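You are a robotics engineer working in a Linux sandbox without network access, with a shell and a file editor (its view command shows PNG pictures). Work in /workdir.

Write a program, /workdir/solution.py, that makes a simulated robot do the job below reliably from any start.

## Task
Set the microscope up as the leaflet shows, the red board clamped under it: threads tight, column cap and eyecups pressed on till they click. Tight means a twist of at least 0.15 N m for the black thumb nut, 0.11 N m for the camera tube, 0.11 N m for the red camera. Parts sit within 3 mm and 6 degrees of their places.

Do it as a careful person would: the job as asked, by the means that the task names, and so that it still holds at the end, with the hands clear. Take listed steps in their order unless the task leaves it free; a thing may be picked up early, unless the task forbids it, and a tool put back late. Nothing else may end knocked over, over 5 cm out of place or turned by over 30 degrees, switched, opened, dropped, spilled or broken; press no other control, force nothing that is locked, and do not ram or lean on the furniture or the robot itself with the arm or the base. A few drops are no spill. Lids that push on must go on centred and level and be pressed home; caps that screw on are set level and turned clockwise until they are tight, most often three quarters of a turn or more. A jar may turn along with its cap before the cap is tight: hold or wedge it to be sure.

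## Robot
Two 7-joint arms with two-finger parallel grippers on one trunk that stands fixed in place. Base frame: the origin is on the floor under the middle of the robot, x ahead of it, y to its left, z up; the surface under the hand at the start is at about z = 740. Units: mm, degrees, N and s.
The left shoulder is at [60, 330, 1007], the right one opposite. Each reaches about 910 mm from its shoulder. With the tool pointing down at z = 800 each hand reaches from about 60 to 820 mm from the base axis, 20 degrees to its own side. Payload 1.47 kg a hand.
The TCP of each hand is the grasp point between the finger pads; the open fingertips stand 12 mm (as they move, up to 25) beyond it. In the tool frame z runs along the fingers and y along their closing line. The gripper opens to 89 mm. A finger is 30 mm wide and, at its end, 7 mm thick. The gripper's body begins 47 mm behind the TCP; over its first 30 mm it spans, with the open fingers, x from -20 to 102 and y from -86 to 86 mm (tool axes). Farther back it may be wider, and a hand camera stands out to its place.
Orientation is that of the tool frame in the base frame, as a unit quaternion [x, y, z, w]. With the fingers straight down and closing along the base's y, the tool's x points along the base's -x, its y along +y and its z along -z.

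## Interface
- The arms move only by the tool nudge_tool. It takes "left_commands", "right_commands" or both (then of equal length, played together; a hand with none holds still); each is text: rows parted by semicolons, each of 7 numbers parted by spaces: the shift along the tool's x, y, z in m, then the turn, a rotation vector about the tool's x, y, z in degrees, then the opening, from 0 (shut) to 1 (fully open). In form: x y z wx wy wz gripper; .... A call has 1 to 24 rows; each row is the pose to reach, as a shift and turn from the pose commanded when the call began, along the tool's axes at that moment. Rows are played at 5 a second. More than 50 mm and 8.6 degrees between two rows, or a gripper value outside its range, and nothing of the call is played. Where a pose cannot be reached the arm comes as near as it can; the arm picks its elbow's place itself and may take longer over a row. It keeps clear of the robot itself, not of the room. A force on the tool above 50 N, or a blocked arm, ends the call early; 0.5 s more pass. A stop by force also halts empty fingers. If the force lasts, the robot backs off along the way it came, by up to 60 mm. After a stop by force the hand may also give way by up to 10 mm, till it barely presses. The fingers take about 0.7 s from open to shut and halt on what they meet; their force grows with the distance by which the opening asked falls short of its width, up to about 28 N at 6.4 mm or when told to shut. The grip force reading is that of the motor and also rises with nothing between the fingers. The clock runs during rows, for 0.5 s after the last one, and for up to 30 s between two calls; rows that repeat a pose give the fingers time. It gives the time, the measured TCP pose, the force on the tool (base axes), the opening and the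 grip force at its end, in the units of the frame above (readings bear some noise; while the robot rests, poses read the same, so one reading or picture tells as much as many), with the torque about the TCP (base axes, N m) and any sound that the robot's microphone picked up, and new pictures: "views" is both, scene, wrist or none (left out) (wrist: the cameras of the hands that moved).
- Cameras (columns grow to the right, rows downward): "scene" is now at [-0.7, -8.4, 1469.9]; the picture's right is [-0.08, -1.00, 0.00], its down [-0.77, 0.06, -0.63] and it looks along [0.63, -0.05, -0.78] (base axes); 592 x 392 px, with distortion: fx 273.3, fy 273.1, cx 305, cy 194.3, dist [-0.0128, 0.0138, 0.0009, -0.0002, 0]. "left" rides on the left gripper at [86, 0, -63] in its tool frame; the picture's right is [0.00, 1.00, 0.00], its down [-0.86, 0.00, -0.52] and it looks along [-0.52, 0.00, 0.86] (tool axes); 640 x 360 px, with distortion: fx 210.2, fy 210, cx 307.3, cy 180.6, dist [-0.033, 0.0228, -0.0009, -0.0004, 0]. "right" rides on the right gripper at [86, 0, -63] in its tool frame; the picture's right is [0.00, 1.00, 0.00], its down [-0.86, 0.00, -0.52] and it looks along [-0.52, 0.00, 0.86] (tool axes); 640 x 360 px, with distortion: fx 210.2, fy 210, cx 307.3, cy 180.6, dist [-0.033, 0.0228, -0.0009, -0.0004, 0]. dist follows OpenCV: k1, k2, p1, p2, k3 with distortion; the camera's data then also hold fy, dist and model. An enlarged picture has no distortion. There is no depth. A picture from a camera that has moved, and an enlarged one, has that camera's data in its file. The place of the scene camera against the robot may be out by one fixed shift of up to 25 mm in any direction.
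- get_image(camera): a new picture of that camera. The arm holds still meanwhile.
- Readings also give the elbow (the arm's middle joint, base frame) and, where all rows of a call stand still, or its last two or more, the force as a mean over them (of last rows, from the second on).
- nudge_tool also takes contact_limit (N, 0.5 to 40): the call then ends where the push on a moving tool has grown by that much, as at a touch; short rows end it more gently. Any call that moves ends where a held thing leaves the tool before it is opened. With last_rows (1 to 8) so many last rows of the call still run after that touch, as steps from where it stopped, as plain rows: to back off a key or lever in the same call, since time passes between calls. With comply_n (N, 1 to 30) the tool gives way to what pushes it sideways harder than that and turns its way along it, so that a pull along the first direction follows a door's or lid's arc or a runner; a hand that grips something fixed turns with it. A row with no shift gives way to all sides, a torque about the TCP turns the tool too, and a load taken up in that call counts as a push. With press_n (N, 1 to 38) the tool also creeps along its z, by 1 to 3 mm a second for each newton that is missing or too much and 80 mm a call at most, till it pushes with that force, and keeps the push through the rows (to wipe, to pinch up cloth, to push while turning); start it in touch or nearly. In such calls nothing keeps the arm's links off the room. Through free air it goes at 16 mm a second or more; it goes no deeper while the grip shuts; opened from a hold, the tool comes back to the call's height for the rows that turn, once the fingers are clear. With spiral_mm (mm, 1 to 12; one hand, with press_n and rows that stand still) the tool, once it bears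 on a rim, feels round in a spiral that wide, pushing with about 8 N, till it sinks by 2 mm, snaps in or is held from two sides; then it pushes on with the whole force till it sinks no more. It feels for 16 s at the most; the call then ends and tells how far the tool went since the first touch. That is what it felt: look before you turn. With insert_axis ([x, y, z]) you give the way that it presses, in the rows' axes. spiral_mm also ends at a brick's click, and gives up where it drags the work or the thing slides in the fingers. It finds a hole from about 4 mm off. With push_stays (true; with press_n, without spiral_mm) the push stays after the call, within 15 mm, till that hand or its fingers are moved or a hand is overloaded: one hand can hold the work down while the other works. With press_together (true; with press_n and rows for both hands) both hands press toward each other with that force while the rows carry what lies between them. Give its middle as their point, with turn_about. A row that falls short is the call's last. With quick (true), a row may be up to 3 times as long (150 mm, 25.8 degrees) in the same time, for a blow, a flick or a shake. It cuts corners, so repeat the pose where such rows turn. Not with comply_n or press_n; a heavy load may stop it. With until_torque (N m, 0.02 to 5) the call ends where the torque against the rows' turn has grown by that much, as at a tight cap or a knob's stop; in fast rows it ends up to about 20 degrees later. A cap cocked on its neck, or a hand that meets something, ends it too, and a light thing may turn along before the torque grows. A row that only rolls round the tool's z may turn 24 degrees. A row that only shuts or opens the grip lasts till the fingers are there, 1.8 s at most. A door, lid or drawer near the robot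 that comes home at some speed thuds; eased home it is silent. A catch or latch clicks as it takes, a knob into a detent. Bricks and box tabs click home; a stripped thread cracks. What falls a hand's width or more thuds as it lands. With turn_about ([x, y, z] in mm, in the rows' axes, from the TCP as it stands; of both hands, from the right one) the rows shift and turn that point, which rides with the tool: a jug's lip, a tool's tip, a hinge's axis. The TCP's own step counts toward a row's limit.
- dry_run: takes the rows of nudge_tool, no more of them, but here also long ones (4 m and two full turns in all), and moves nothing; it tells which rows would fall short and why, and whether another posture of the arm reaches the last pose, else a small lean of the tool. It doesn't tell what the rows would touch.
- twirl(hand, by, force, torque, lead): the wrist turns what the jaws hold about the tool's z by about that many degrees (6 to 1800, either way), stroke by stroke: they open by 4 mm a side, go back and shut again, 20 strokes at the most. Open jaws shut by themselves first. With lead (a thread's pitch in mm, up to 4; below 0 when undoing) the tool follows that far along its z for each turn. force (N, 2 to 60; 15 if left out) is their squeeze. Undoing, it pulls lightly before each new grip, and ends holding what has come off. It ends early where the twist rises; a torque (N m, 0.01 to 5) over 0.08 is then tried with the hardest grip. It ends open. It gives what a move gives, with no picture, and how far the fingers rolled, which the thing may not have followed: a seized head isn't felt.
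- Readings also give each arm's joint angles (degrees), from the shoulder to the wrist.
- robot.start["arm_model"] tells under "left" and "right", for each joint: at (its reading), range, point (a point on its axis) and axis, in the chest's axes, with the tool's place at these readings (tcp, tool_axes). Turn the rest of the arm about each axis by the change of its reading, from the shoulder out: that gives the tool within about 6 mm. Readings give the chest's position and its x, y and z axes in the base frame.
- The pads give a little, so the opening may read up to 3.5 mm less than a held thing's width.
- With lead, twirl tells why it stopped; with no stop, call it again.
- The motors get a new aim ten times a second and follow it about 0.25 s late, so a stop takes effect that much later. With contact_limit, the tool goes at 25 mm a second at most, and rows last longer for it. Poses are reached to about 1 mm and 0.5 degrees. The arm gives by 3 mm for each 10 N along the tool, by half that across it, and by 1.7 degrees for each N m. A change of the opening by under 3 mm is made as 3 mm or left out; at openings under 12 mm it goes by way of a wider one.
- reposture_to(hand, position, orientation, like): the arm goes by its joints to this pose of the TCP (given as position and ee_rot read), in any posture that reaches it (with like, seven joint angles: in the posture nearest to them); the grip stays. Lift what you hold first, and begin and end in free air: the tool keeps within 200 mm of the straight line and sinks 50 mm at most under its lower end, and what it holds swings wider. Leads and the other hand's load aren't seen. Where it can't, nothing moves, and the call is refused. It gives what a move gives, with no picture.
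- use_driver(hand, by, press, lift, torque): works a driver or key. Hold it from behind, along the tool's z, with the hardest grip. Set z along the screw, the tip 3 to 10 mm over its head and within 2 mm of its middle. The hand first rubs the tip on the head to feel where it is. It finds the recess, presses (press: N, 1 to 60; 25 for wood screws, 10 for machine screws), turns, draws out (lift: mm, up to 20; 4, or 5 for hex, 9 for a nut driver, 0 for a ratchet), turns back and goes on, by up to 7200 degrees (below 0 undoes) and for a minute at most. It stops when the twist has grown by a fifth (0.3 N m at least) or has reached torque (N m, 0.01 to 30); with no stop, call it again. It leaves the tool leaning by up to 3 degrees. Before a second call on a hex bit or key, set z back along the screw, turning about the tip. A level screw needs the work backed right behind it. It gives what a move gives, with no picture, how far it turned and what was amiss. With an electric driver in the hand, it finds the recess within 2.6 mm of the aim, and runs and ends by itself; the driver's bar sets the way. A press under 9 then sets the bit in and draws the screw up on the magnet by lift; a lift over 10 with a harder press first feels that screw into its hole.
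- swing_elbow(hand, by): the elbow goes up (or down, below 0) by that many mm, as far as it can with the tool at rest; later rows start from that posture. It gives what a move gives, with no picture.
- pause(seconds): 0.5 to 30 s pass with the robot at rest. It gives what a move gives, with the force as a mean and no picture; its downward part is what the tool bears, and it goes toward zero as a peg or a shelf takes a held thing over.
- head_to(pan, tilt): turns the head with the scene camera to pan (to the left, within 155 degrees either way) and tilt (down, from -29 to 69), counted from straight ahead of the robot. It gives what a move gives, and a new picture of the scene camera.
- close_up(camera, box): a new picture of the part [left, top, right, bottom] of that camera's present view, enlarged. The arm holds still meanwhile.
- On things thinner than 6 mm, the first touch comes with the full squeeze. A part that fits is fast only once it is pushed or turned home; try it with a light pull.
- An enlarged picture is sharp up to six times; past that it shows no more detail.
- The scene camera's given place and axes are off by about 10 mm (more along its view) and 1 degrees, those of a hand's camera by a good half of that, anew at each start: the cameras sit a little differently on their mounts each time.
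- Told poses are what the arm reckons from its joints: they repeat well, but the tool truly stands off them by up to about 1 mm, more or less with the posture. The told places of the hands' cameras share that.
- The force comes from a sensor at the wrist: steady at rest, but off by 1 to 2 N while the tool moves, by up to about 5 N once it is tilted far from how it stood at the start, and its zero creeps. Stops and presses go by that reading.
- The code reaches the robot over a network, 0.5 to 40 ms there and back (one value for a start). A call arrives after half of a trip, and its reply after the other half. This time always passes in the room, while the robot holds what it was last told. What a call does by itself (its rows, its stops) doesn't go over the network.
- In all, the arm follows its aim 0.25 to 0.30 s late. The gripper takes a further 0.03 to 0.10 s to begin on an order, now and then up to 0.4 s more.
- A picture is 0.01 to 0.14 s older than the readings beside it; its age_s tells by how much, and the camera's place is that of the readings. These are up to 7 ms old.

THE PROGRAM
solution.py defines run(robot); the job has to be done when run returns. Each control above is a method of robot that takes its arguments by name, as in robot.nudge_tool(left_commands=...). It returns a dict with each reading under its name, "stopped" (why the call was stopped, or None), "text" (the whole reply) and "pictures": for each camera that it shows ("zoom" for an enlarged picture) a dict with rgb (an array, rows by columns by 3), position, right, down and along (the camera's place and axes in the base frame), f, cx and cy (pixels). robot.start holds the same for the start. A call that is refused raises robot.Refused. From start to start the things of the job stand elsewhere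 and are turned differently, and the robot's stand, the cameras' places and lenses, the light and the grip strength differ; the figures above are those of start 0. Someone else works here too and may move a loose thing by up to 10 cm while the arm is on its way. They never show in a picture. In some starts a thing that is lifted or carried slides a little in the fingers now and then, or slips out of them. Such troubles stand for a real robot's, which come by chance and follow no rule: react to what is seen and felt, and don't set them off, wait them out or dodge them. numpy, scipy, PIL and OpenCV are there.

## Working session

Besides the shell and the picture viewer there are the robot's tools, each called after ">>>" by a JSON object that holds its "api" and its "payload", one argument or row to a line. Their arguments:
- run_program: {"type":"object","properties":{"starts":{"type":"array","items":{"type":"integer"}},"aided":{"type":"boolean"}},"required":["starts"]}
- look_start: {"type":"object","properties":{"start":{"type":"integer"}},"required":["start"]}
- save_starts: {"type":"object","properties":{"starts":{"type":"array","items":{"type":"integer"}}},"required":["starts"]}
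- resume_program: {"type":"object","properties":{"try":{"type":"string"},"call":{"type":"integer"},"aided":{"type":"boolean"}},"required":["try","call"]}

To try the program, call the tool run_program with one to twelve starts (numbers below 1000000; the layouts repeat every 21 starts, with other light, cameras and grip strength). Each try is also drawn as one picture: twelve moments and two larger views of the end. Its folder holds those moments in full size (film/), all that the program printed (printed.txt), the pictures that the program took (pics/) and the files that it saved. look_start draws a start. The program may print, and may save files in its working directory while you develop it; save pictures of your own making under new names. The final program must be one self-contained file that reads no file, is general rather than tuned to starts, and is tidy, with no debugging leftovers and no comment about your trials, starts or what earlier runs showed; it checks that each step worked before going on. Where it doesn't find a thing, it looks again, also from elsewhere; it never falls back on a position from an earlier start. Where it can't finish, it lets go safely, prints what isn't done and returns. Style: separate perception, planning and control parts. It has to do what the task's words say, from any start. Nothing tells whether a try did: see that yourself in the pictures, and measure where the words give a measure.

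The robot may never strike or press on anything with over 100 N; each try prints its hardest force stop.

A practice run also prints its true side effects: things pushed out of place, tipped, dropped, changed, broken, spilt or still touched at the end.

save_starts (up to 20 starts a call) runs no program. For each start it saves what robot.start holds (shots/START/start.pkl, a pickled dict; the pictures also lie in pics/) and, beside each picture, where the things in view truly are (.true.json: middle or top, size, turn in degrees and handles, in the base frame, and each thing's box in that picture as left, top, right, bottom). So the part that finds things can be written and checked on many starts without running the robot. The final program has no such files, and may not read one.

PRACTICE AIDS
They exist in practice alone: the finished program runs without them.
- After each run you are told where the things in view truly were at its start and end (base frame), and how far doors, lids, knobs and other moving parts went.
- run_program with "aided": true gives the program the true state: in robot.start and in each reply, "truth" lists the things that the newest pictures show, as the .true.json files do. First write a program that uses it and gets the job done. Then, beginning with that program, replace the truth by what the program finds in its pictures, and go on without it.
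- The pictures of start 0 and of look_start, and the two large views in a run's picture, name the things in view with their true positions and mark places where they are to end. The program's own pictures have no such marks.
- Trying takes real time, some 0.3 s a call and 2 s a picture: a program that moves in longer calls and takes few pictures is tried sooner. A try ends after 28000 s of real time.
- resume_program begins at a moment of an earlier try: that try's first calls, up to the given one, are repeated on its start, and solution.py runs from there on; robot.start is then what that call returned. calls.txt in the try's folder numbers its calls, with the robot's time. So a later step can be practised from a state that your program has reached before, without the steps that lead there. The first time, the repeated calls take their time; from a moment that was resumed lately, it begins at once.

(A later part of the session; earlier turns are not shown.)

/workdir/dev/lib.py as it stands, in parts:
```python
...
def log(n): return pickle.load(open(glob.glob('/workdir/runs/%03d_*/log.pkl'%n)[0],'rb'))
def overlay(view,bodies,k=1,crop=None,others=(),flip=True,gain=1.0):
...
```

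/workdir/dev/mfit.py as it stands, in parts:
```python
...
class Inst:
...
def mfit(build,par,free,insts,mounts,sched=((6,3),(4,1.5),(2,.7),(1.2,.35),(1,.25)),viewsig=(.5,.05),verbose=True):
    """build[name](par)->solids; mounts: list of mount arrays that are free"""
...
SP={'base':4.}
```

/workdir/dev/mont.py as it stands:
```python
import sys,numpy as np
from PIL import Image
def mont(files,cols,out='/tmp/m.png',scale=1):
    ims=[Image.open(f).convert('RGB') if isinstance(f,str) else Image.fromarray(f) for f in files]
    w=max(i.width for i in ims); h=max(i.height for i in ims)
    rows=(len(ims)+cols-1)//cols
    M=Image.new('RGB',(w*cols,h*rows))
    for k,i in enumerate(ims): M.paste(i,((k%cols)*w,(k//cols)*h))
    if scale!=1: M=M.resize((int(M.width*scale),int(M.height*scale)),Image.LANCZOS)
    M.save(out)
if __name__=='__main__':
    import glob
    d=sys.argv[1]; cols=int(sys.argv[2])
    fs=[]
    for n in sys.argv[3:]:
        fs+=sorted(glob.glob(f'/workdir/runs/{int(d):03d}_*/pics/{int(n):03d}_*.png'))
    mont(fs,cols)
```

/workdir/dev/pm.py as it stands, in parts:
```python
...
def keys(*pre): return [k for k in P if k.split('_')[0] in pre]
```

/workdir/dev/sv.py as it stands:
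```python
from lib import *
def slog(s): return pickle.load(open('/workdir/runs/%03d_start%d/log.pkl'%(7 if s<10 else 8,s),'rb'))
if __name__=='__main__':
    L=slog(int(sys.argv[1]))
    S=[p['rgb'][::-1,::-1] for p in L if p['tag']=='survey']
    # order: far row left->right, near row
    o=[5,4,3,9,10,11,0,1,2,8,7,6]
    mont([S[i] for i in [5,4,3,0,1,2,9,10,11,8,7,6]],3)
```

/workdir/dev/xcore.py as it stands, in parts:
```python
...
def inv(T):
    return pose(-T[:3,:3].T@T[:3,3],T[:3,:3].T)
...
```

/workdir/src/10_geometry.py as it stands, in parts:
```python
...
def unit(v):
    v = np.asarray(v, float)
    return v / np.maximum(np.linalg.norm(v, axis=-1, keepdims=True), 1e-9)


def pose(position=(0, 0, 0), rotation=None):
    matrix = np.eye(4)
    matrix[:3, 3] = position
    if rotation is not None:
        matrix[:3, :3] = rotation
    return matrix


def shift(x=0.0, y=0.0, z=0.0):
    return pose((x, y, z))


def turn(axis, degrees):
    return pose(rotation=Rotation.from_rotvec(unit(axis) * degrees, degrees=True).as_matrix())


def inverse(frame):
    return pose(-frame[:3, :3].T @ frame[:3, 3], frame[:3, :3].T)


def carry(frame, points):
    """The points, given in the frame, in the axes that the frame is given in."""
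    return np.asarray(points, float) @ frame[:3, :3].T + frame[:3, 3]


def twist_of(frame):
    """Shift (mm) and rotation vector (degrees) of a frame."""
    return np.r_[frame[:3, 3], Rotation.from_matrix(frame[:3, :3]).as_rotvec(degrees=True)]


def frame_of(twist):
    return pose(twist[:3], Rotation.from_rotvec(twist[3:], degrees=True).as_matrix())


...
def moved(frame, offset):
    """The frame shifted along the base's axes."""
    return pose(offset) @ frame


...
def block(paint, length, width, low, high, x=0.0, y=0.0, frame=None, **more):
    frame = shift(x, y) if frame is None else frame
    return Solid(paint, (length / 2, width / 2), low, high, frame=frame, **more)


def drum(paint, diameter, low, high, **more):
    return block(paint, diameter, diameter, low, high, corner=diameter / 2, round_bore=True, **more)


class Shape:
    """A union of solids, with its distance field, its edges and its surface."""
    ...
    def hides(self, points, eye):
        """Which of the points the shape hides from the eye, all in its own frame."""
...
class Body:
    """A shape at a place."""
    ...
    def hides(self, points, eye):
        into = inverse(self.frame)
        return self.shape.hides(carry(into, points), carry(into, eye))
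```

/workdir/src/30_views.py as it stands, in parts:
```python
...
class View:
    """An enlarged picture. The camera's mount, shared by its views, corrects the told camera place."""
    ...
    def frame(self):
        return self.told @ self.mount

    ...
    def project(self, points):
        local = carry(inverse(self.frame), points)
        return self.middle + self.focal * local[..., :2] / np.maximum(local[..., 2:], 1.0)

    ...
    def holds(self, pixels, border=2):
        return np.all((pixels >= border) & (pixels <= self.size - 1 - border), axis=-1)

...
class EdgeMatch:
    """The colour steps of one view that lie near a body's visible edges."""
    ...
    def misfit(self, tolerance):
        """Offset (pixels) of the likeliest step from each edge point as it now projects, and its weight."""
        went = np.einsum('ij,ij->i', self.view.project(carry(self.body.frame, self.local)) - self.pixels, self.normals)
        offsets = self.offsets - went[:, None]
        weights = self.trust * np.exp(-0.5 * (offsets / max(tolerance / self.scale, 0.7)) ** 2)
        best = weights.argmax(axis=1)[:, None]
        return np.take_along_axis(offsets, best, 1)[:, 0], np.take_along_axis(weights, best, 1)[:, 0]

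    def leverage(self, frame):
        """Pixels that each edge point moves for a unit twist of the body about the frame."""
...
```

```bash
cd /workdir
cat > src/20_parts.py <<'E'
# =====================================================================================
# The things: shapes in mm, each with its origin under its axis and x toward the column
# =====================================================================================

TABLE = 740.0
SIDES = (1, -1)
CORNERS = list(product(SIDES, SIDES))

DECK, COLUMN_X, COLUMN_TOP, SOCKET_Y, STUD_Y = 20.0, 97.0, 216.0, 96.0, 44.0
PORT = shift(17.4, 0, 62)
MOUTHS = [shift(-46.7, 31 * side, 81.7) @ turn(Y, -30) for side in SIDES]

BASE = Shape([
    block('pale', 190, 240, 3.5, DECK, x=35, corner=16),
    block('pale', 48, 48, DECK, 27, x=COLUMN_X),
    block('pale', 42, 42, 27, 30, x=COLUMN_X),
    block('metal', 26, 26, 30, COLUMN_TOP, x=COLUMN_X, fillet=1),
    *(solid for a, b in CORNERS for solid in (
        block('dark', 3, 16, DECK, 24.7, x=29 * a, y=56.5 * b),
        block('dark', 16, 3, DECK, 24.7, x=18.5 * a, y=67 * b),
        block('dark', 3.4, 25, DECK, 35.7, x=14.7 * b, y=SOCKET_Y * a),
        block('dark', 25, 3.4, DECK, 35.7, y=SOCKET_Y * a + 14.7 * b)))], spacing=4)
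HOLDER = Shape([
    block('blue', 52, 128, 0, 12, fillet=0.5),
    *(drum('metal', 6, 12, 34, y=STUD_Y * a, fillet=1) for a in SIDES),
    *(block('blue', 2, 9, 12, 18.6, x=9.5 * a, y=56 * b) for a, b in CORNERS)])
BOARD = Shape([
    block('red', 34, 62, 0, 1.8, corner=3),
    block('dark', 14, 14, 1.8, 3.2, y=13),
    block('metal', 22, 22, 1.8, 4, y=-9, corner=1.5)], spacing=2)
CLAMP = Shape([block('metal', 16, 34, 0, 8, fillet=0.8, bore=4, round_bore=True)], spacing=2)
NUT = Shape([drum('dark', 17, 0, 3.8, bore=3.2), drum('dark', 24, 3.8, 13, bore=3.2, fillet=0.8)], spacing=2)
SLEEVE = Shape([block('dark', 38, 38, 0, 110, bore=15.6, fillet=0.4)])
ARM = Shape([
    block('pale', 52, 52, 0, 60, bore=15.2, fillet=0.6),
    block('pale', 38, 40.5, 9, 31, x=-45, fillet=0.6),
    drum('dark', 74, 12.4, 31, x=-COLUMN_X, bore=27.4, fillet=0.6),
    *(drum('dark', 34, 26.7, 40.6, frame=shift(-41, 0, 16.4) @ turn(X, 90 * a), fillet=1.2) for a in SIDES),
    *(block('pale', 11, 3.8, 31, 39, x=-54.6, y=9.2 * a) for a in SIDES)])
CAP = Shape([block('dark', 34, 34, 0, 14), block('dark', 34, 34, 14, 16, flare=-2)], spacing=2)
ZOOM = Shape([
    drum('dark', 47.5, 0, 9.4, fillet=0.8),
    drum('pale', 54, 9.4, 49, fillet=3),
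    drum('pale', 65.5, 49, 54, fillet=0.8),
    drum('dark', 56.4, 54, 86),
    block('pale', 46, 46, 86, 107.5, bore=18.8, fillet=0.3),
    block('red', 16, 9.4, 49, 53, x=38, fillet=0.5)])
HEAD = Shape([
    block('pale', 34, 34, 0, 19, fillet=1),
    block('pale', 61, 54, 19, 58, x=9, corner=6, fillet=6),
    block('pale', 31, 98, 22, 37, x=-27.3, corner=7, fillet=7),
    drum('dark', 30, -4, 0, frame=PORT),
    drum('metal', 20, 0, 7, frame=PORT, fillet=1.2),
    *(drum('dark', 30, -24.4, 0, frame=mouth, bore=12.5) for mouth in MOUTHS),
    *(drum('pale', 34.4, -44.4, -24.4, frame=mouth, fillet=1) for mouth in MOUTHS)])
EYEPIECE = Shape([
    drum('metal', 23, 0, 20, fillet=1.2),
    drum('dark', 30, 20, 24.4),
    drum('pale', 30, 24.4, 26.4),
    drum('dark', 30, 26.4, 42, fillet=0.5),
    drum('dark', 24, 42, 47.8, fillet=1.4),
    drum('glass', 17, 47.8, 48)], spacing=2)
EYECUP = Shape([drum('dark', 31, 0, 14, flare=2.5, bore=13)], spacing=2)
TUBE = Shape([drum('dark', 29, 0, 35, fillet=0.6), drum('metal', 20, 35, 41.5, fillet=1.2)], spacing=2)
CAMERA = Shape([drum('metal', 30, 0, 7.3), block('red', 46, 46, 7.3, 43, corner=3, fillet=3)])
LAMP = Shape([
    block('metal', 24, 24, 0, 38, corner=0.5),
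    drum('dark', 6.6, 38, 75),
    drum('dark', 6.6, 0, 20, frame=shift(z=75) @ turn(Y, 45), crisp=False),
    drum('dark', 18, -10, 10, frame=shift(25, 0, 80) @ turn(Y, 124), fillet=2)], spacing=2)

HAND_CAMERA = shift(86.17, 0, -62.26) @ turn(Y, -31.13) @ turn(Z, 90)
WIDEST = 88.8


def fingertip(width):
    """How far the fingertips stand beyond the TCP at this opening."""
    return np.sqrt(55 ** 2 - (width / 2 - 8.93) ** 2) - 29.74


def finger_solids(width):
    solids = []
    for side in SIDES:
        pad = shift(0, side * width / 2, fingertip(width)) @ turn(X, -90 * side)
        solids += [block('dark', 29.3, 38, 0, 1.95, frame=pad @ shift(y=20.1 * side), corner=3),
                   block('dark', 32, 40, 1.95, 6.9, frame=pad @ shift(y=20 * side), corner=3.9),
                   block('dark', 17.9, 36, 6.9, 11.7, frame=pad @ shift(y=25.4 * side), corner=4)]
    return solids
E
cat > dev/c1.py <<'E'
from sv import *
from scipy.stats import qmc
def calib(L,cam,verbose=False):
    mount=pose(); ps=[p for p in L if p['tag']=='finger' and p['cam']==cam]
    views=[View(p,mount) for p in ps]
    w=ps[0]['state'][cam+'_grip_width']
    body=Body(Shape(finger_solids(w),2.),views[0].told@inverse(HAND_CAMERA))
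    sig=np.array([4,4,4,.45,.45,.45])
    for k,(reach,tol) in enumerate([(12,1.),(3,.8),(1.5,.3),(.8,.15),(.6,.1)]):
        ms=[EdgeMatch(body,v,reach) for v in views]
        if k==0:
            g=np.arange(-10,10.1,1.25); tw=np.array(list(product(g,g,g,[0],[0],[0])))
            sc=0
            for m in ms:
                went=-(m.leverage(m.view.frame)@tw.T)[m.contour]
                sc=sc+(m.trust[m.contour][:,:,None]*np.exp(-.5*((m.offsets[m.contour][:,:,None]-went[:,None])*m.scale/tol)**2)).max(1).sum(0)
            mount[:]=frame_of(tw[sc.argmax()]); continue
        for it in range(4):
            H=np.diag(1/sig**2); g=-twist_of(mount)/sig**2; q=[]
            for m in ms:
                r,wt=m.misfit(tol); J=-m.leverage(m.view.frame); W=wt/max(tol/m.scale,1)**2/4
                H+=J.T@(J*W[:,None]); g+=J.T@(W*r); q.append(wt.mean())
            mount[:]=mount@frame_of(np.linalg.solve(H,g))
    if verbose: print(cam,twist_of(mount),np.round(q,2),np.sqrt(np.diag(np.linalg.inv(H))))
    return mount
if __name__=='__main__':
    M={}
    for s in range(20):
        L=slog(s)
        for cam in('left','right'): M[s,cam]=calib(L,cam,s<8)
    pickle.dump(M,open('MF.pkl','wb'))
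    T=np.array([twist_of(m) for m in M.values()]); print(T.mean(0),T.std(0),np.abs(T).max(0))
    print(pickle.load(open('M5.pkl','rb')).keys(), [twist_of(m) for m in pickle.load(open('M5.pkl','rb')).values()])
E
cd dev; time python3 c1.py
```

```text
left [-0.8   2.97 -0.9   0.15  0.03  0.17] [0.18 0.44] [0.52 0.53 0.27 0.33 0.22 0.15]
right [ 4.79  7.15 -4.62 -0.11 -0.21 -0.33] [0.22 0.2 ] [0.53 0.64 0.44 0.4  0.26 0.21]
left [ 3.16 -3.09 -0.3   0.27 -0.22  0.07] [0.65 0.63] [0.35 0.43 0.25 0.27 0.15 0.11]
right [ 2.89  7.92 -0.96 -0.33  0.39 -0.01] [0.51 0.48] [0.37 0.41 0.18 0.25 0.17 0.09]
left [-3.01  2.2   4.14  0.05 -0.37 -0.18] [0.63 0.62] [0.36 0.43 0.21 0.27 0.16 0.1 ]
right [ 0.36 -5.17 -0.2   0.54 -0.62  0.02] [0.63 0.61] [0.38 0.44 0.26 0.28 0.16 0.11]
left [ 3.   -0.34 10.06  0.13 -0.27 -0.36] [0.19 0.47] [0.51 0.43 0.32 0.29 0.23 0.18]
right [-0.85  5.97  7.46  0.22 -0.18  0.  ] [0.64 0.55] [0.36 0.37 0.18 0.25 0.17 0.09]
left [  5.28   1.04 -12.19  -0.04   0.18  -0.3 ] [0.4  0.15] [0.56 0.58 0.29 0.32 0.23 0.14]
right [-2.32  6.1   0.12  0.02 -0.18 -0.4 ] [0.31 0.14] [0.53 0.47 0.21 0.31 0.23 0.16]
left [-5.7  -1.53  2.34  0.17 -0.03 -0.06] [0.4  0.19] [0.56 0.5  0.36 0.31 0.25 0.2 ]
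right [ 0.68 -1.37 -4.25  0.07  0.38 -0.02] [0.59 0.53] [0.38 0.47 0.24 0.28 0.16 0.11]
left [ 6.4  -0.    5.22  0.05 -0.02 -0.29] [0.18 0.44] [0.55 0.5  0.44 0.3  0.23 0.27]
right [-1.68 -2.42  0.84  0.02  0.29  0.17] [0.65 0.51] [0.37 0.43 0.25 0.27 0.16 0.11]
left [ 1.89 -1.02 -4.92  0.    0.19 -0.41] [0.38 0.  ] [0.89 0.75 0.63 0.37 0.33 0.3 ]
right [-0.3  -1.46 -5.51 -0.17  0.18 -0.16] [0.57 0.62] [0.37 0.47 0.24 0.27 0.15 0.11]
[ 0.27  1.11 -0.61  0.06  0.04  0.01] [3.22 3.21 5.66 0.18 0.28 0.33] [ 6.71  7.92 12.71  0.54  0.73  0.88]Traceback (most recent call last):
  File "/workdir/dev/c1.py", line 33, in <module>
    print(pickle.load(open('M5.pkl','rb')).keys(), [twist_of(m) for m in pickle.load(open('M5.pkl','rb')).values()])
          ^^^^^^^^^^^^^^^^^^^^^^^^^^^^^^^^^^^^^
AttributeError: 'tuple' object has no attribute 'keys'

real	0m6.929s
user	0m8.750s
sys	0m0.735s
```

```bash
cd /workdir/dev; cat > c2.py <<'E'
from sv import *
M=pickle.load(open('MF.pkl','rb')); ims=[]
for s,cam in((0,'left'),(0,'right'),(4,'right'),(7,'left'),(1,'left'),(3,'left')):
    ps=[p for p in slog(s) if p['tag']=='finger' and p['cam']==cam]
    for p in ps:
        v=View(p,M[s,cam]); b=Body(Shape(finger_solids(88.7),2.),v.told@inverse(HAND_CAMERA)); ims.append(overlay(v,[b],gain=1.6,flip=False))
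mont(ims,4,scale=.7)
E
python3 c2.py
```

```text
(no output)
```

View /tmp/m.png

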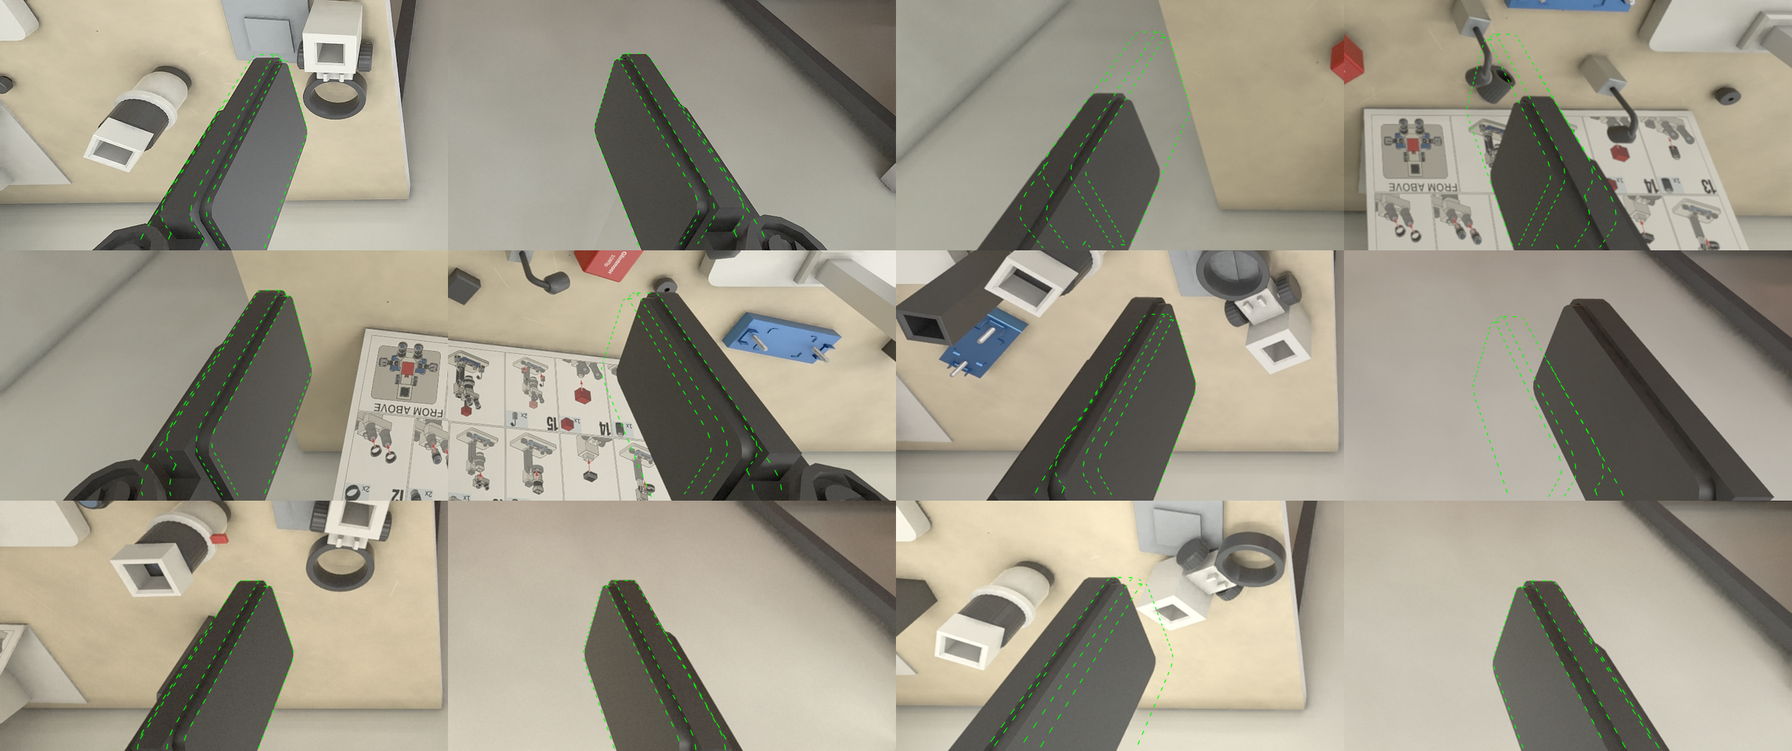

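```bash
cd /workdir/dev; cat > c3.py <<'E'
from sv import *
def tabcol(rgb):
    p=cv2.resize(rgb,None,fx=.25,fy=.25,interpolation=cv2.INTER_AREA).reshape(-1,3).astype(float)
    l=np.log(p+4); a=l[:,0]-l[:,1]; b=l[:,1]-l[:,2]
    k=(a>-.05)&(a<.25)&(b>.12)&(b<.45)&(p.mean(1)>90)
    return (np.median(p[k],0) if k.sum()>50 else np.zeros(3)),k.mean()
for s in (0,2,8,9,12):
    L=slog(s)
    for cam in('left','right'):
        print(s,cam,' '.join('%d,%d,%d'%tuple(tabcol(p['rgb'])[0]) for p in L if p['cam']==cam))
L=log(6)
for cam in('left','right'): print(cam,' '.join('%d,%d,%d'%tuple(tabcol(p['rgb'])[0]) for p in L[:48] if p['cam']==cam))
E
python3 c3.py
```

```text
0 left 174,161,127 113,107,94 176,163,129 178,165,130 161,149,116 151,139,109 161,149,117 179,165,131
0 right 126,120,95 140,127,98 146,132,99 153,139,106 148,134,104 144,131,101 137,123,93 138,124,93
2 left 217,188,147 188,170,149 214,186,143 228,199,154 198,170,131 221,192,150 217,189,148 202,175,138
2 right 155,143,120 185,161,126 198,172,133 193,167,129 200,175,140 204,177,138 180,156,120 169,147,112
8 left 191,168,134 136,120,105 172,149,117 198,172,137 181,158,124 161,140,110 171,148,117 185,161,127
8 right 166,146,113 156,138,107 170,151,118 161,142,111 186,166,132 176,155,122 156,137,107 157,139,108
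9 left 217,190,156 252,224,184 225,198,162 243,215,177 190,165,134 206,181,150 226,198,163 238,210,172
9 right 153,147,121 171,164,138 178,171,144 172,166,138 186,179,153 179,173,146 164,158,132 161,155,130
12 left 207,192,156 164,155,135 230,210,167 235,215,171 189,172,135 200,183,146 217,198,157 221,202,160
12 right 121,115,99 168,150,114 166,148,113 179,160,121 192,172,134 170,151,116 177,158,120 159,142,107
left 164,143,112 136,117,91 138,120,96 165,144,113 141,128,104 172,150,118 143,125,101 133,113,88 130,111,86 125,107,82 136,116,90 142,122,94 161,140,109 181,157,123 158,137,107 149,128,99 162,139,108 155,134,103
right 153,135,106 129,112,87 151,133,105 156,138,108 139,122,95 156,137,108 129,112,88 143,124,98 139,121,96 155,136,107 153,134,106 148,132,106 153,135,106 161,142,112 149,131,105 161,143,114 143,125,98 133,116,90 152,133,105 140,122,96 136,119,93 124,108,84 138,121,96 128,112,88
```

```bash
cd /workdir/dev; ls ../runs/008_start12 ../runs/010_start1; cat > tr.py <<'E'
import json,glob
def truth(s):
    out={}
    for f in glob.glob('/workdir/shots/%d/pics/*.true.json'%s):
        for t in json.load(open(f))['things']: out[t['name'],tuple(t['centre'])]=t
    return list(out.values())
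if __name__=='__main__':
    from collections import Counter
    print([len(truth(s)) for s in range(20)]); print(Counter(t['name'] for s in range(20) for t in truth(s)))
    for s in range(20): print(s,[(t['name'][-6:],t['tilt'],t['centre'][2]) for t in truth(s) if t['tilt']>0])
E
python3 tr.py
```

```text
../runs/008_start12:
calls.txt
film
film.png
log.pkl
pics
printed.txt
solution.py

../runs/010_start1:
calls.txt
film
film.png
pics
printed.txt
solution.py
[16, 16, 16, 16, 16, 16, 16, 16, 16, 16, 16, 16, 16, 16, 16, 16, 16, 16, 16, 16]
Counter({'toe clamp': 40, 'spot lamp': 40, 'black thumb nut': 40, 'eyepiece': 39, 'rubber eyecup': 21, 'blue board holder': 20, 'red logic board': 20, 'height sleeve': 20, 'focus arm': 20, 'zoom body': 20, 'binocular head': 20, 'column cap': 20})
0 [('us arm', 5, 774.0), ('r head', 35, 785.0)]
1 [('us arm', 10, 777.0)]
2 [('us arm', 6, 778.0), ('mn cap', 13, 752.0)]
3 [('us arm', 9, 776.0)]
4 [('us arm', 5, 776.0)]
5 [('us arm', 9, 776.0), ('mb nut', 47, 750.0)]
6 [('us arm', 9, 776.0)]
7 [('us arm', 5, 774.0), ('r head', 38, 776.0)]
8 [('us arm', 4, 776.0)]
9 [('us arm', 8, 777.0), ('mn cap', 9, 752.0)]
10 [('us arm', 5, 777.0), ('mn cap', 13, 752.0)]
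11 [('us arm', 6, 775.0)]
12 [('us arm', 4, 779.0), ('mn cap', 15, 753.0)]
13 [('mb nut', 47, 750.0), ('mn cap', 11, 752.0)]
14 []
15 [('us arm', 9, 776.0), ('r head', 35, 785.0)]
16 [('us arm', 5, 774.0), ('mb nut', 8, 747.0), ('mn cap', 13, 752.0)]
17 [('us arm', 10, 770.0), ('mb nut', 7, 747.0)]
18 []
19 [('us arm', 9, 771.0), ('mb nut', 28, 749.0)]
```

```bash
cd /workdir; cat >> src/30_views.py <<'E'


COARSE_TO_FINE = ((6.0, 2.5), (3.0, 1.2), (1.6, 0.6), (1.0, 0.3))


class Unknown:
    """A frame that a fit may change: it is expected to stay within a spread (mm, degrees) about a pivot."""

    def __init__(self, spread, pivot):
        self.weight, self.pivot, self.went = 1 / np.square(spread), pivot, np.zeros(6)


class FreeBody(Unknown):
    def __init__(self, bodies, spread, pivot=None):
        super().__init__(spread, pose(bodies[0].centre) if pivot is None else pivot)
        self.bodies = bodies

    def leverage(self, match):
        return match.leverage(self.pivot) * (match.body in self.bodies)

    def move(self, twist):
        for body in self.bodies:
            body.frame = self.pivot @ frame_of(twist) @ inverse(self.pivot) @ body.frame
        self.pivot = moved(self.pivot, self.pivot[:3, :3] @ twist[:3])


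class FreeMount(Unknown):
    def __init__(self, mount):
        super().__init__((5, 5, 5, 0.4, 0.4, 0.4), mount)
        self.went = twist_of(mount)

    def leverage(self, match):
        return -match.leverage(match.view.frame)

    def move(self, twist):
        self.pivot[:] = self.pivot @ frame_of(twist)


def fit_edges(sightings, unknowns, others=(), stages=COARSE_TO_FINE):
    """Changes the unknowns till the edges of each (body, view) lie on colour steps; gives the share that do."""
    weight = np.concatenate([unknown.weight for unknown in unknowns])
    shown = list({body: None for body, _ in sightings}) + list(others)
    support = []
    for reach, tolerance in stages:
        matches = [EdgeMatch(body, view, reach, [other for other in shown if other is not body])
                   for body, view in sightings]
        for _ in range(3):
            normal, support = np.diag(weight), []
            pull = -weight * np.concatenate([unknown.went for unknown in unknowns])
            for match in (match for match in matches if len(match.local)):
                offsets, trust = match.misfit(tolerance)
                leverage = np.hstack([unknown.leverage(match) for unknown in unknowns])
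                weighted = leverage.T * trust / (4 * max(tolerance / match.scale, 1) ** 2)
                normal, pull = normal + weighted @ leverage, pull + weighted @ offsets
                support += list(trust)
            for unknown, twist in zip(unknowns, np.linalg.solve(normal, pull).reshape(-1, 6)):
                unknown.move(twist)
                unknown.went += twist
    return np.sum(support) / max(len(support), 20)
E
cat > dev/c4.py <<'E'
from sv import *
from tr import truth
from c3 import tabcol
M=pickle.load(open('MF.pkl','rb'))
SH={'blue board holder':(HOLDER,90),'red logic board':(BOARD,90),'toe clamp':(CLAMP,90),'height sleeve':(SLEEVE,0),'zoom body':(ZOOM,90),'eyepiece':(EYEPIECE,0),'spot lamp':(LAMP,0),'black thumb nut':(NUT,0),'column cap':(CAP,0),'rubber eyecup':(EYECUP,0),'binocular head':(HEAD,90)}
def tbody(t):
    sh,dy=SH[t['name']]; c=sh.centre
    return Body(sh,shift(*t['centre'])@turn(Z,t['yaw']+dy)@shift(*-c))
if __name__=='__main__':
  S={}
  for s in range(20):
    L=slog(s); T=[t for t in truth(s) if t['name'] in SH and t['tilt']==0]
    for cam in('left','right'):
        vs=[View(p,M[s,cam]) for p in L if p['tag']=='survey' and p['cam']==cam]
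        ref=np.median([tabcol(v.rgb)[0] for v in vs],0)
        for t in T:
            b=tbody(t); vv=[v for v in vs if v.holds(v.project(b.centre),30)]
            if not vv: continue
            q=fit_edges([(b,v) for v in vv],[FreeBody([b],(4,4,4,.5,.5,3))])
            if q<.5: continue
            P,N,pa=b.shape.skin
            for v in vv:
                W=carry(b.frame,P); f=((N@b.frame[:3,:3].T)*unit(v.eye-W)).sum(1)
                k=(f>.3)&v.holds(v.project(W)); k[k]=~b.hides(W[k]+.6*N[k]@b.frame[:3,:3].T,v.eye)
                uv=np.round(v.project(W[k])).astype(int); c=cv2.GaussianBlur(v.rgb,(0,0),1)[uv[:,1],uv[:,0]]/ref
                for p in set(pa[k]): S.setdefault((t['name'][-6:],p),[]).append(c[pa[k]==p][::4])
        for v in vs:
            g=np.array(list(product(np.arange(420,850,12.),np.arange(-560,400,12.),[740]))); uv=v.project(g); uv=np.round(uv[v.holds(uv)]).astype(int)
            S.setdefault(('all','all'),[]).append(cv2.GaussianBlur(v.rgb,(0,0),1)[uv[:,1],uv[:,0]]/ref)
  S={k:np.vstack(v) for k,v in S.items()}; pickle.dump(S,open('/tmp/S.pkl','wb'))
E
cd dev; sed -i 's/^for s in (0,2,8,9,12):/if __name__!="__main__": raise_=1\nfor s in (0,2,8,9,12)*(__name__=="__main__"):/; /^L=log(6)/d; /L\[:48\]/d' c3.py; time python3 c4.py
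cat > c5.py <<'E'
from lib import *
S=pickle.load(open('/tmp/S.pkl','rb')); ims=[]
G={}
for (n,p),c in S.items(): G.setdefault(p if p not in('metal',) else p+n,[]).append(c)
for p,c in G.items():
    c=np.vstack(c); l=np.log(c+.05); L=l.mean(1); a=l[:,2]-l[:,0]; b=l[:,0]+l[:,2]-2*l[:,1]
    H=np.histogram2d(L,a,bins=(100,100),range=((-2.5,1),(-1,1)))[0][::-1] if p not in('red','blue') else np.histogram2d(L,a,bins=(100,100),range=((-2.5,1),(-3,3)))[0][::-1]
    im=cv2.applyColorMap((255*(H/H.max())**.35).astype(np.uint8),cv2.COLORMAP_INFERNO)[:,:,::-1]; im=cv2.resize(im,(300,300),interpolation=0).copy()
    cv2.line(im,(150,0),(150,300),(0,255,0)); 
    for k in (0,-.5,-1,-1.5,-2): y=int((1-k)/3.5*300); cv2.line(im,(0,y),(20,y),(0,255,0))
    cv2.putText(im,p,(30,20),0,.6,(255,255,255)); ims.append(im)
    print(p,len(c),'L',np.percentile(L,[2,10,50,90,98]),'a',np.percentile(a,[2,10,50,90,98]),'b',np.percentile(b,[2,50,98]))
mont(ims,5)
E
python3 c5.py
```

```text
dark 20681 L [-2.32 -1.45 -1.05 -0.52 -0.  ] a [-0.11 -0.02  0.13  0.28  0.34] b [-0.05  0.07  0.23]
pale 4933 L [-1.07 -0.6   0.04  0.31  0.43] a [-0.1   0.04  0.18  0.24  0.26] b [-0.03  0.06  0.11]
red 4031 L [-1.13 -0.99 -0.65 -0.44 -0.28] a [-0.68 -0.6  -0.38 -0.14  0.05] b [0.27 0.75 1.01]
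all 215738 L [-1.16 -0.47  0.01  0.24  0.42] a [-0.08 -0.03  0.02  0.32  1.07] b [-0.04  0.01  0.14]
metalr head 95 L [-1.06 -0.75 -0.12  0.45  0.48] a [0.14 0.16 0.23 0.3  0.31] b [0.04 0.08 0.11]
metalholder 530 L [-0.58 -0.36 -0.05  0.25  0.34] a [0.23 0.28 0.37 0.64 0.96] b [0.07 0.14 0.21]
blue 11687 L [-1.12 -0.91 -0.63 -0.19 -0.01] a [0.31 0.76 1.29 1.37 1.47] b [-0.02  0.06  0.19]
metal board 1466 L [-0.94 -0.62 -0.32  0.32  0.48] a [-0.28 -0.03  0.12  0.23  0.26] b [-0.01  0.07  0.44]
metal clamp 2983 L [-0.88 -0.51 -0.11  0.41  0.52] a [0.15 0.18 0.26 0.32 0.34] b [0.02 0.08 0.14]
metalepiece 161 L [-0.95 -0.74 -0.52 -0.37 -0.29] a [-0.13 -0.1  -0.07 -0.02  0.01] b [-0.07 -0.02  0.03]
glass 208 L [-0.95 -0.63 -0.39 -0.23 -0.1 ] a [0.22 0.33 0.56 0.69 0.7 ] b [0.08 0.12 0.17]
metalt lamp 5151 L [-0.67 -0.51 -0.33 -0.05  0.19] a [-0.03 -0.01  0.04  0.3   0.35] b [-0.04  0.02  0.11]
real	0m15.720s
user	0m14.618s
sys	0m0.493s
```

View /tmp/m.png

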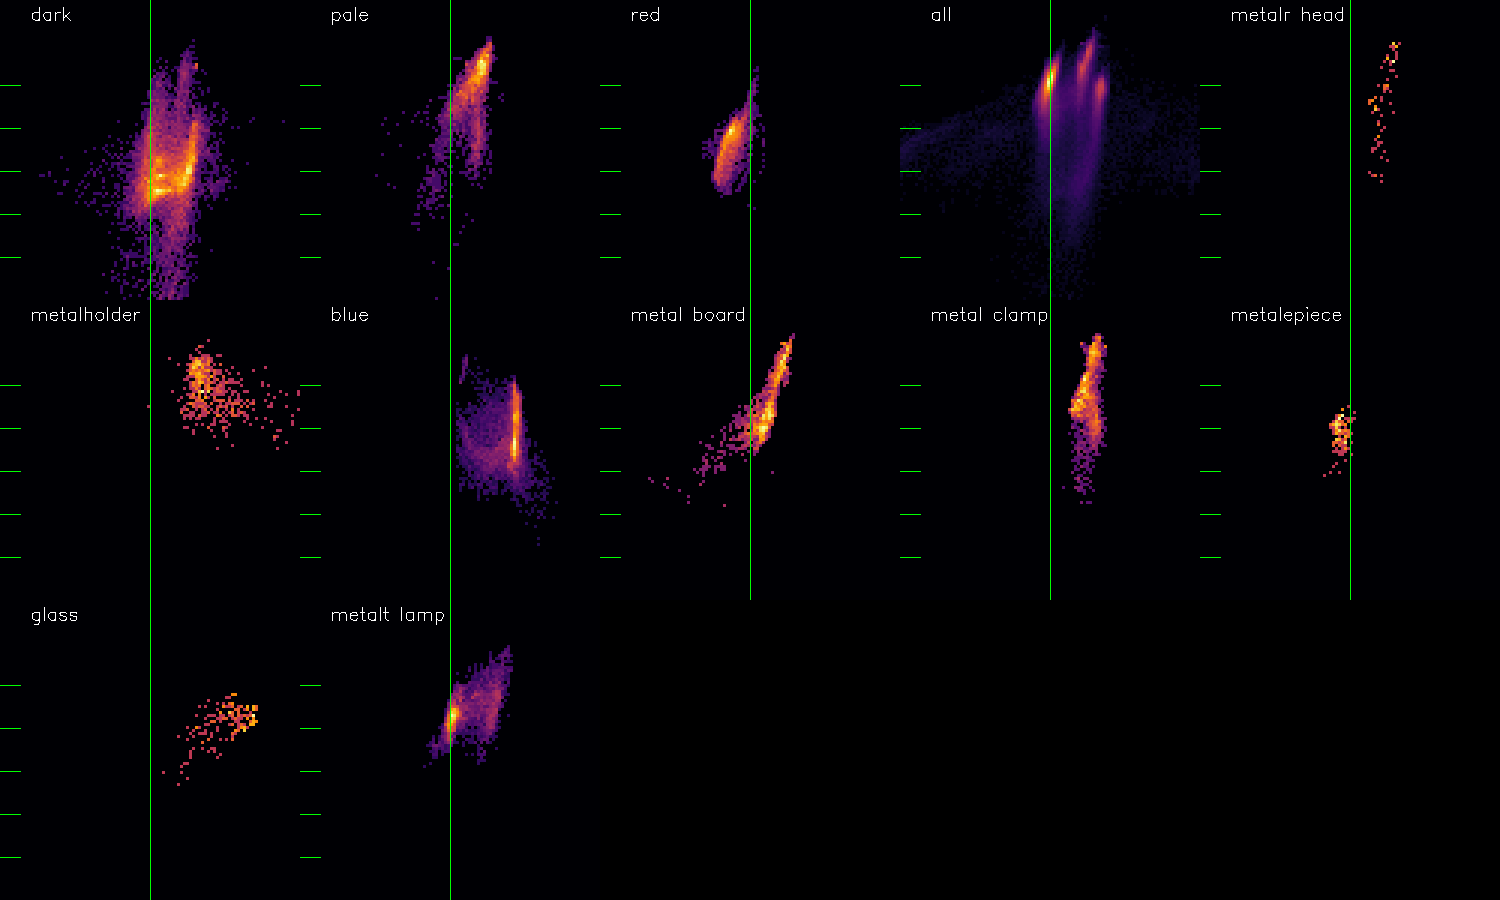

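```bash
cd /workdir/dev; cat > o1.py <<'E'
from sv import *
M=pickle.load(open('MF.pkl','rb'))
def ortho(vs,z,x0=360,x1=1000,y0=-760,y1=620,k=1.3):
    xs=np.arange(x1,x0,-1/k); ys=np.arange(y1,y0,-1/k); G=np.stack([*np.meshgrid(xs,ys,indexing='ij'),np.full((len(xs),len(ys)),z)],-1)
    out=np.zeros(G.shape,np.uint8); best=np.full(G.shape[:2],1e9)
    for v in vs:
        uv=v.project(G); d=np.linalg.norm(G-v.eye,axis=-1); m=v.holds(uv)&(d<best)
        im=cv2.remap(v.rgb,uv.astype(np.float32),None,cv2.INTER_CUBIC); out[m]=im[m]; best[m]=d[m]
    for x in range(400,x1,100): cv2.putText(out,str(x),(0,int((x1-x)*k)),0,.5,(0,255,0)); cv2.line(out,(0,int((x1-x)*k)),(out.shape[1],int((x1-x)*k)),(0,160,0))
    for y in range(-700,y1,100): cv2.putText(out,str(y),(int((y1-y)*k),12),0,.5,(0,255,0)); cv2.line(out,(int((y1-y)*k),0),(int((y1-y)*k),out.shape[0]),(0,160,0))
    return out
if __name__=='__main__':
    ims=[]
    for s in (1,12):
        L=slog(s); vs=[View(p,M[s,p['cam']]) for p in L if p['tag']=='survey']; ims.append(ortho(vs,746.))
    mont(ims,1)
E
python3 o1.py
```

```text
(no output)
```

View /tmp/m.png

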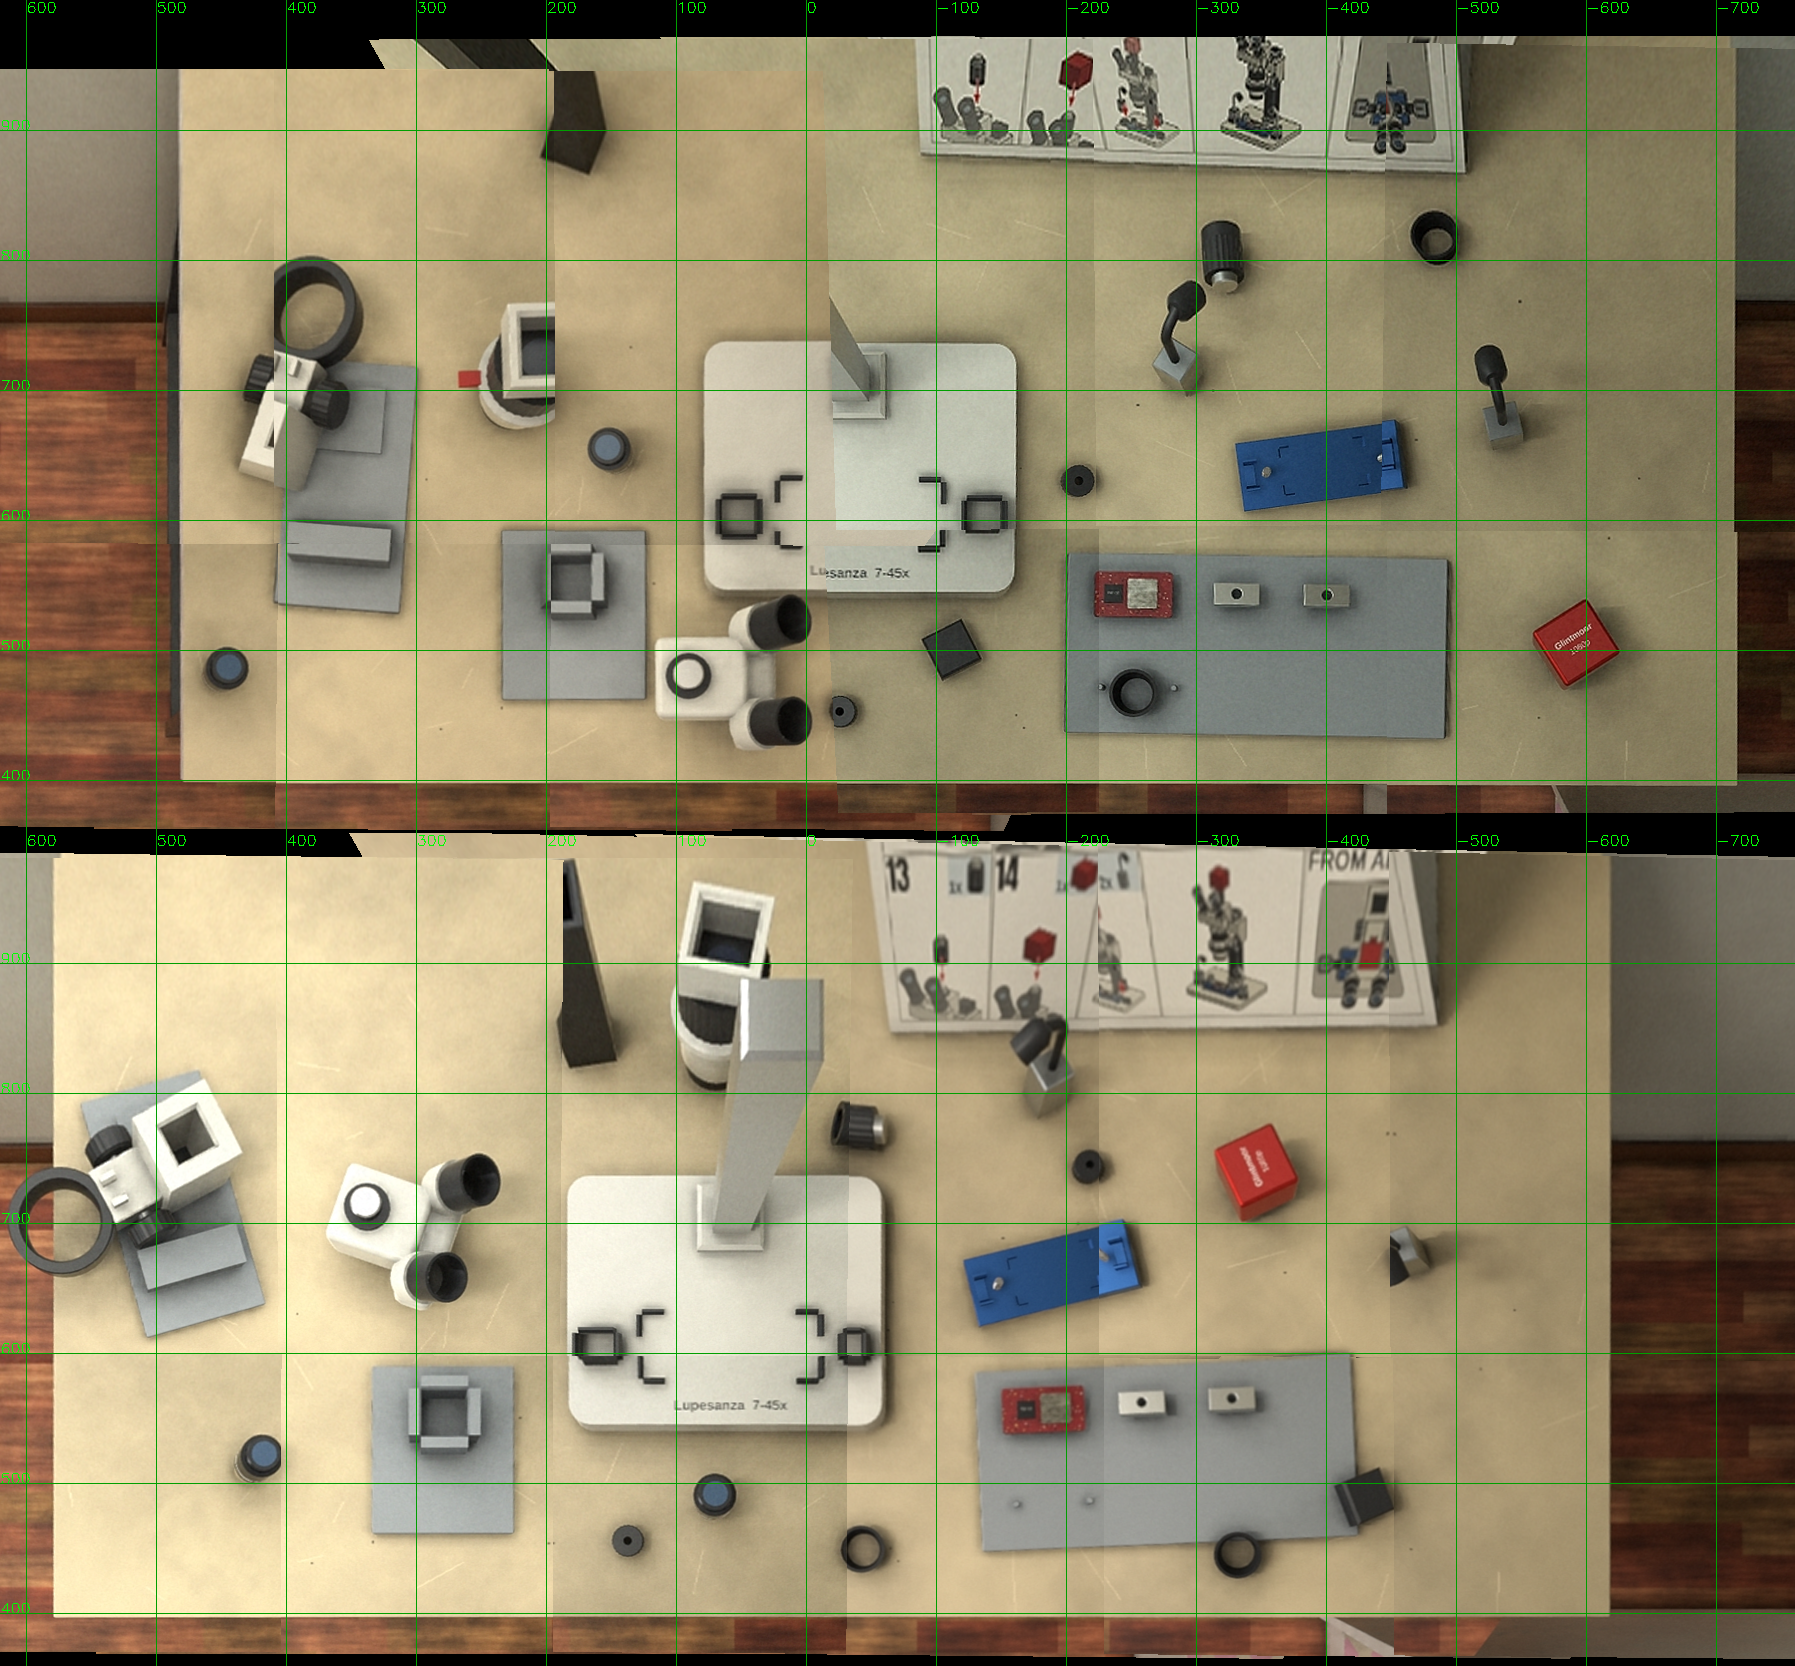

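```bash
cd /workdir/dev; cat > f1.py <<'E'
from mfit import *
from sv import slog
M=pickle.load(open('MF.pkl','rb'))
def tray(p): return [block('grey',p['t_l'],p['t_w'],0,p['t_h'])]+[drum('grey',5,p['t_h'],p['t_ph'],x=p['t_px'],y=p[k]) for k in('t_p1','t_p2')]
def nest(p):
    s=[block('grey',p['n_l'],p['n_w'],0,p['n_h'])]
    for a in(1,-1): s+=[block('grey',p['n_t'],p['n_s'],p['n_h'],p['n_wh'],x=p['n_x']+a*p['n_o']),block('grey',p['n_s'],p['n_t'],p['n_h'],p['n_wh'],x=p['n_x'],y=a*p['n_o'])]
    return s
def rest(p): return [block('grey',p['r_l'],p['r_w'],0,p['r_h']),block('grey',p['r_p'],p['r_p'],p['r_h'],p['r_ph'],x=p['r_px']),block('grey',p['r_bl'],p['r_bw'],p['r_h'],p['r_bh'],x=p['r_bx'])]
def leaf(p): return [block('pale',3,p['l_w'],0,300,frame=turn(Y,p['l_a']))]
P=dict(t_l=137,t_w=292,t_h=6,t_ph=14,t_px=-34,t_p1=118,t_p2=62,n_l=128,n_w=110,n_h=6,n_t=8,n_s=36,n_wh=20,n_x=26,n_o=22,r_l=190,r_w=95,r_h=6,r_p=50,r_ph=8,r_px=52,r_bl=20,r_bw=78,r_bh=20,r_bx=-45,l_w=415,l_a=15)
B=dict(tray=tray,nest=nest,rest=rest,leaf=leaf); SP.update(tray=4,leaf=5)
def V(s,cam): return [View(p,M[s,cam]) for p in slog(s) if p['tag']=='survey' and p['cam']==cam]
l1,r1,l12,r12=V(1,'left'),V(1,'right'),V(12,'left'),V(12,'right')
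sg=(8,8,1,.1,.1,4)
I=[Inst('tray',shift(504,-346,740)@turn(Z,-1),r1,sg),Inst('tray',shift(523,-277,740)@turn(Z,2.4),r12,sg),Inst('nest',shift(527,179,740),l1,sg),Inst('nest',shift(526,279,740),l12,sg),
   Inst('rest',shift(625,355,740)@turn(Z,-4),l1,sg),Inst('rest',shift(715,488,740)@turn(Z,15),l12,sg),Inst('leaf',shift(872,-296,740)@turn(Z,-2),r1,sg),Inst('leaf',shift(847,-275,740)@turn(Z,1),r12,sg)]
mfit(B,P,list(P),I,[],viewsig=(1.5,.2))
ims=[]
for i in I:
    vs=sorted(i.views,key=lambda v:np.linalg.norm(v.project(i.frame[:3,3])-v.size/2))[:2]
    ims+=[overlay(v,[i.body],2,400) for v in vs]
mont(ims,4)
E
python3 f1.py
```

```text
t_l=138.43(0.44) t_w=290.75(0.87) t_h=3.84(1.07) t_ph=12.94(2.05) t_px=-33.93(0.80) t_p1=118.87(1.25) t_p2=62.91(1.02) n_l=129.71(0.30) n_w=109.96(0.26) n_h=0.32(0.36) n_t=8.76(0.16) n_s=34.49(0.29) n_wh=21.76(0.38) n_x=22.03(0.16) n_o=21.95(0.09) r_l=193.05(0.44) r_w=95.93(0.22) r_h=0.32(0.26) r_p=49.53(0.35) r_ph=4.42(0.47) r_px=51.90(0.28) r_bl=30.14(0.19) r_bw=76.61(0.32) r_bh=16.84(0.35) r_bx=-45.94(0.20) l_w=413.55(1.31) l_a=19.20(1.91)
tray [ 504.31 -346.19  740.26    0.01    0.     -0.88] q [0.86 0.27]
tray [ 523.96 -277.79  740.14    0.03    0.01    2.51] q [0.8  0.25]
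nest [527.62 178.36 740.46  -0.02  -0.02   0.01] q [0.86 0.19]
nest [527.24 280.45 740.57   0.     0.03  -0.01] q [0.84 0.22]
rest [627.26 354.75 740.74  -0.02  -0.03  -4.38] q [0.67 0.23]
rest [716.83 487.72 740.36   0.01   0.02  15.74] q [0.73 0.36]
leaf [ 874.16 -294.67  740.06   -0.      0.     -2.2 ] q [0.68 0.47]
leaf [ 849.44 -273.17  739.86    0.01    0.      0.51] q [0.65 0.38]
view dev rms [0.65 0.31 0.57 0.06 0.06 0.06]
```

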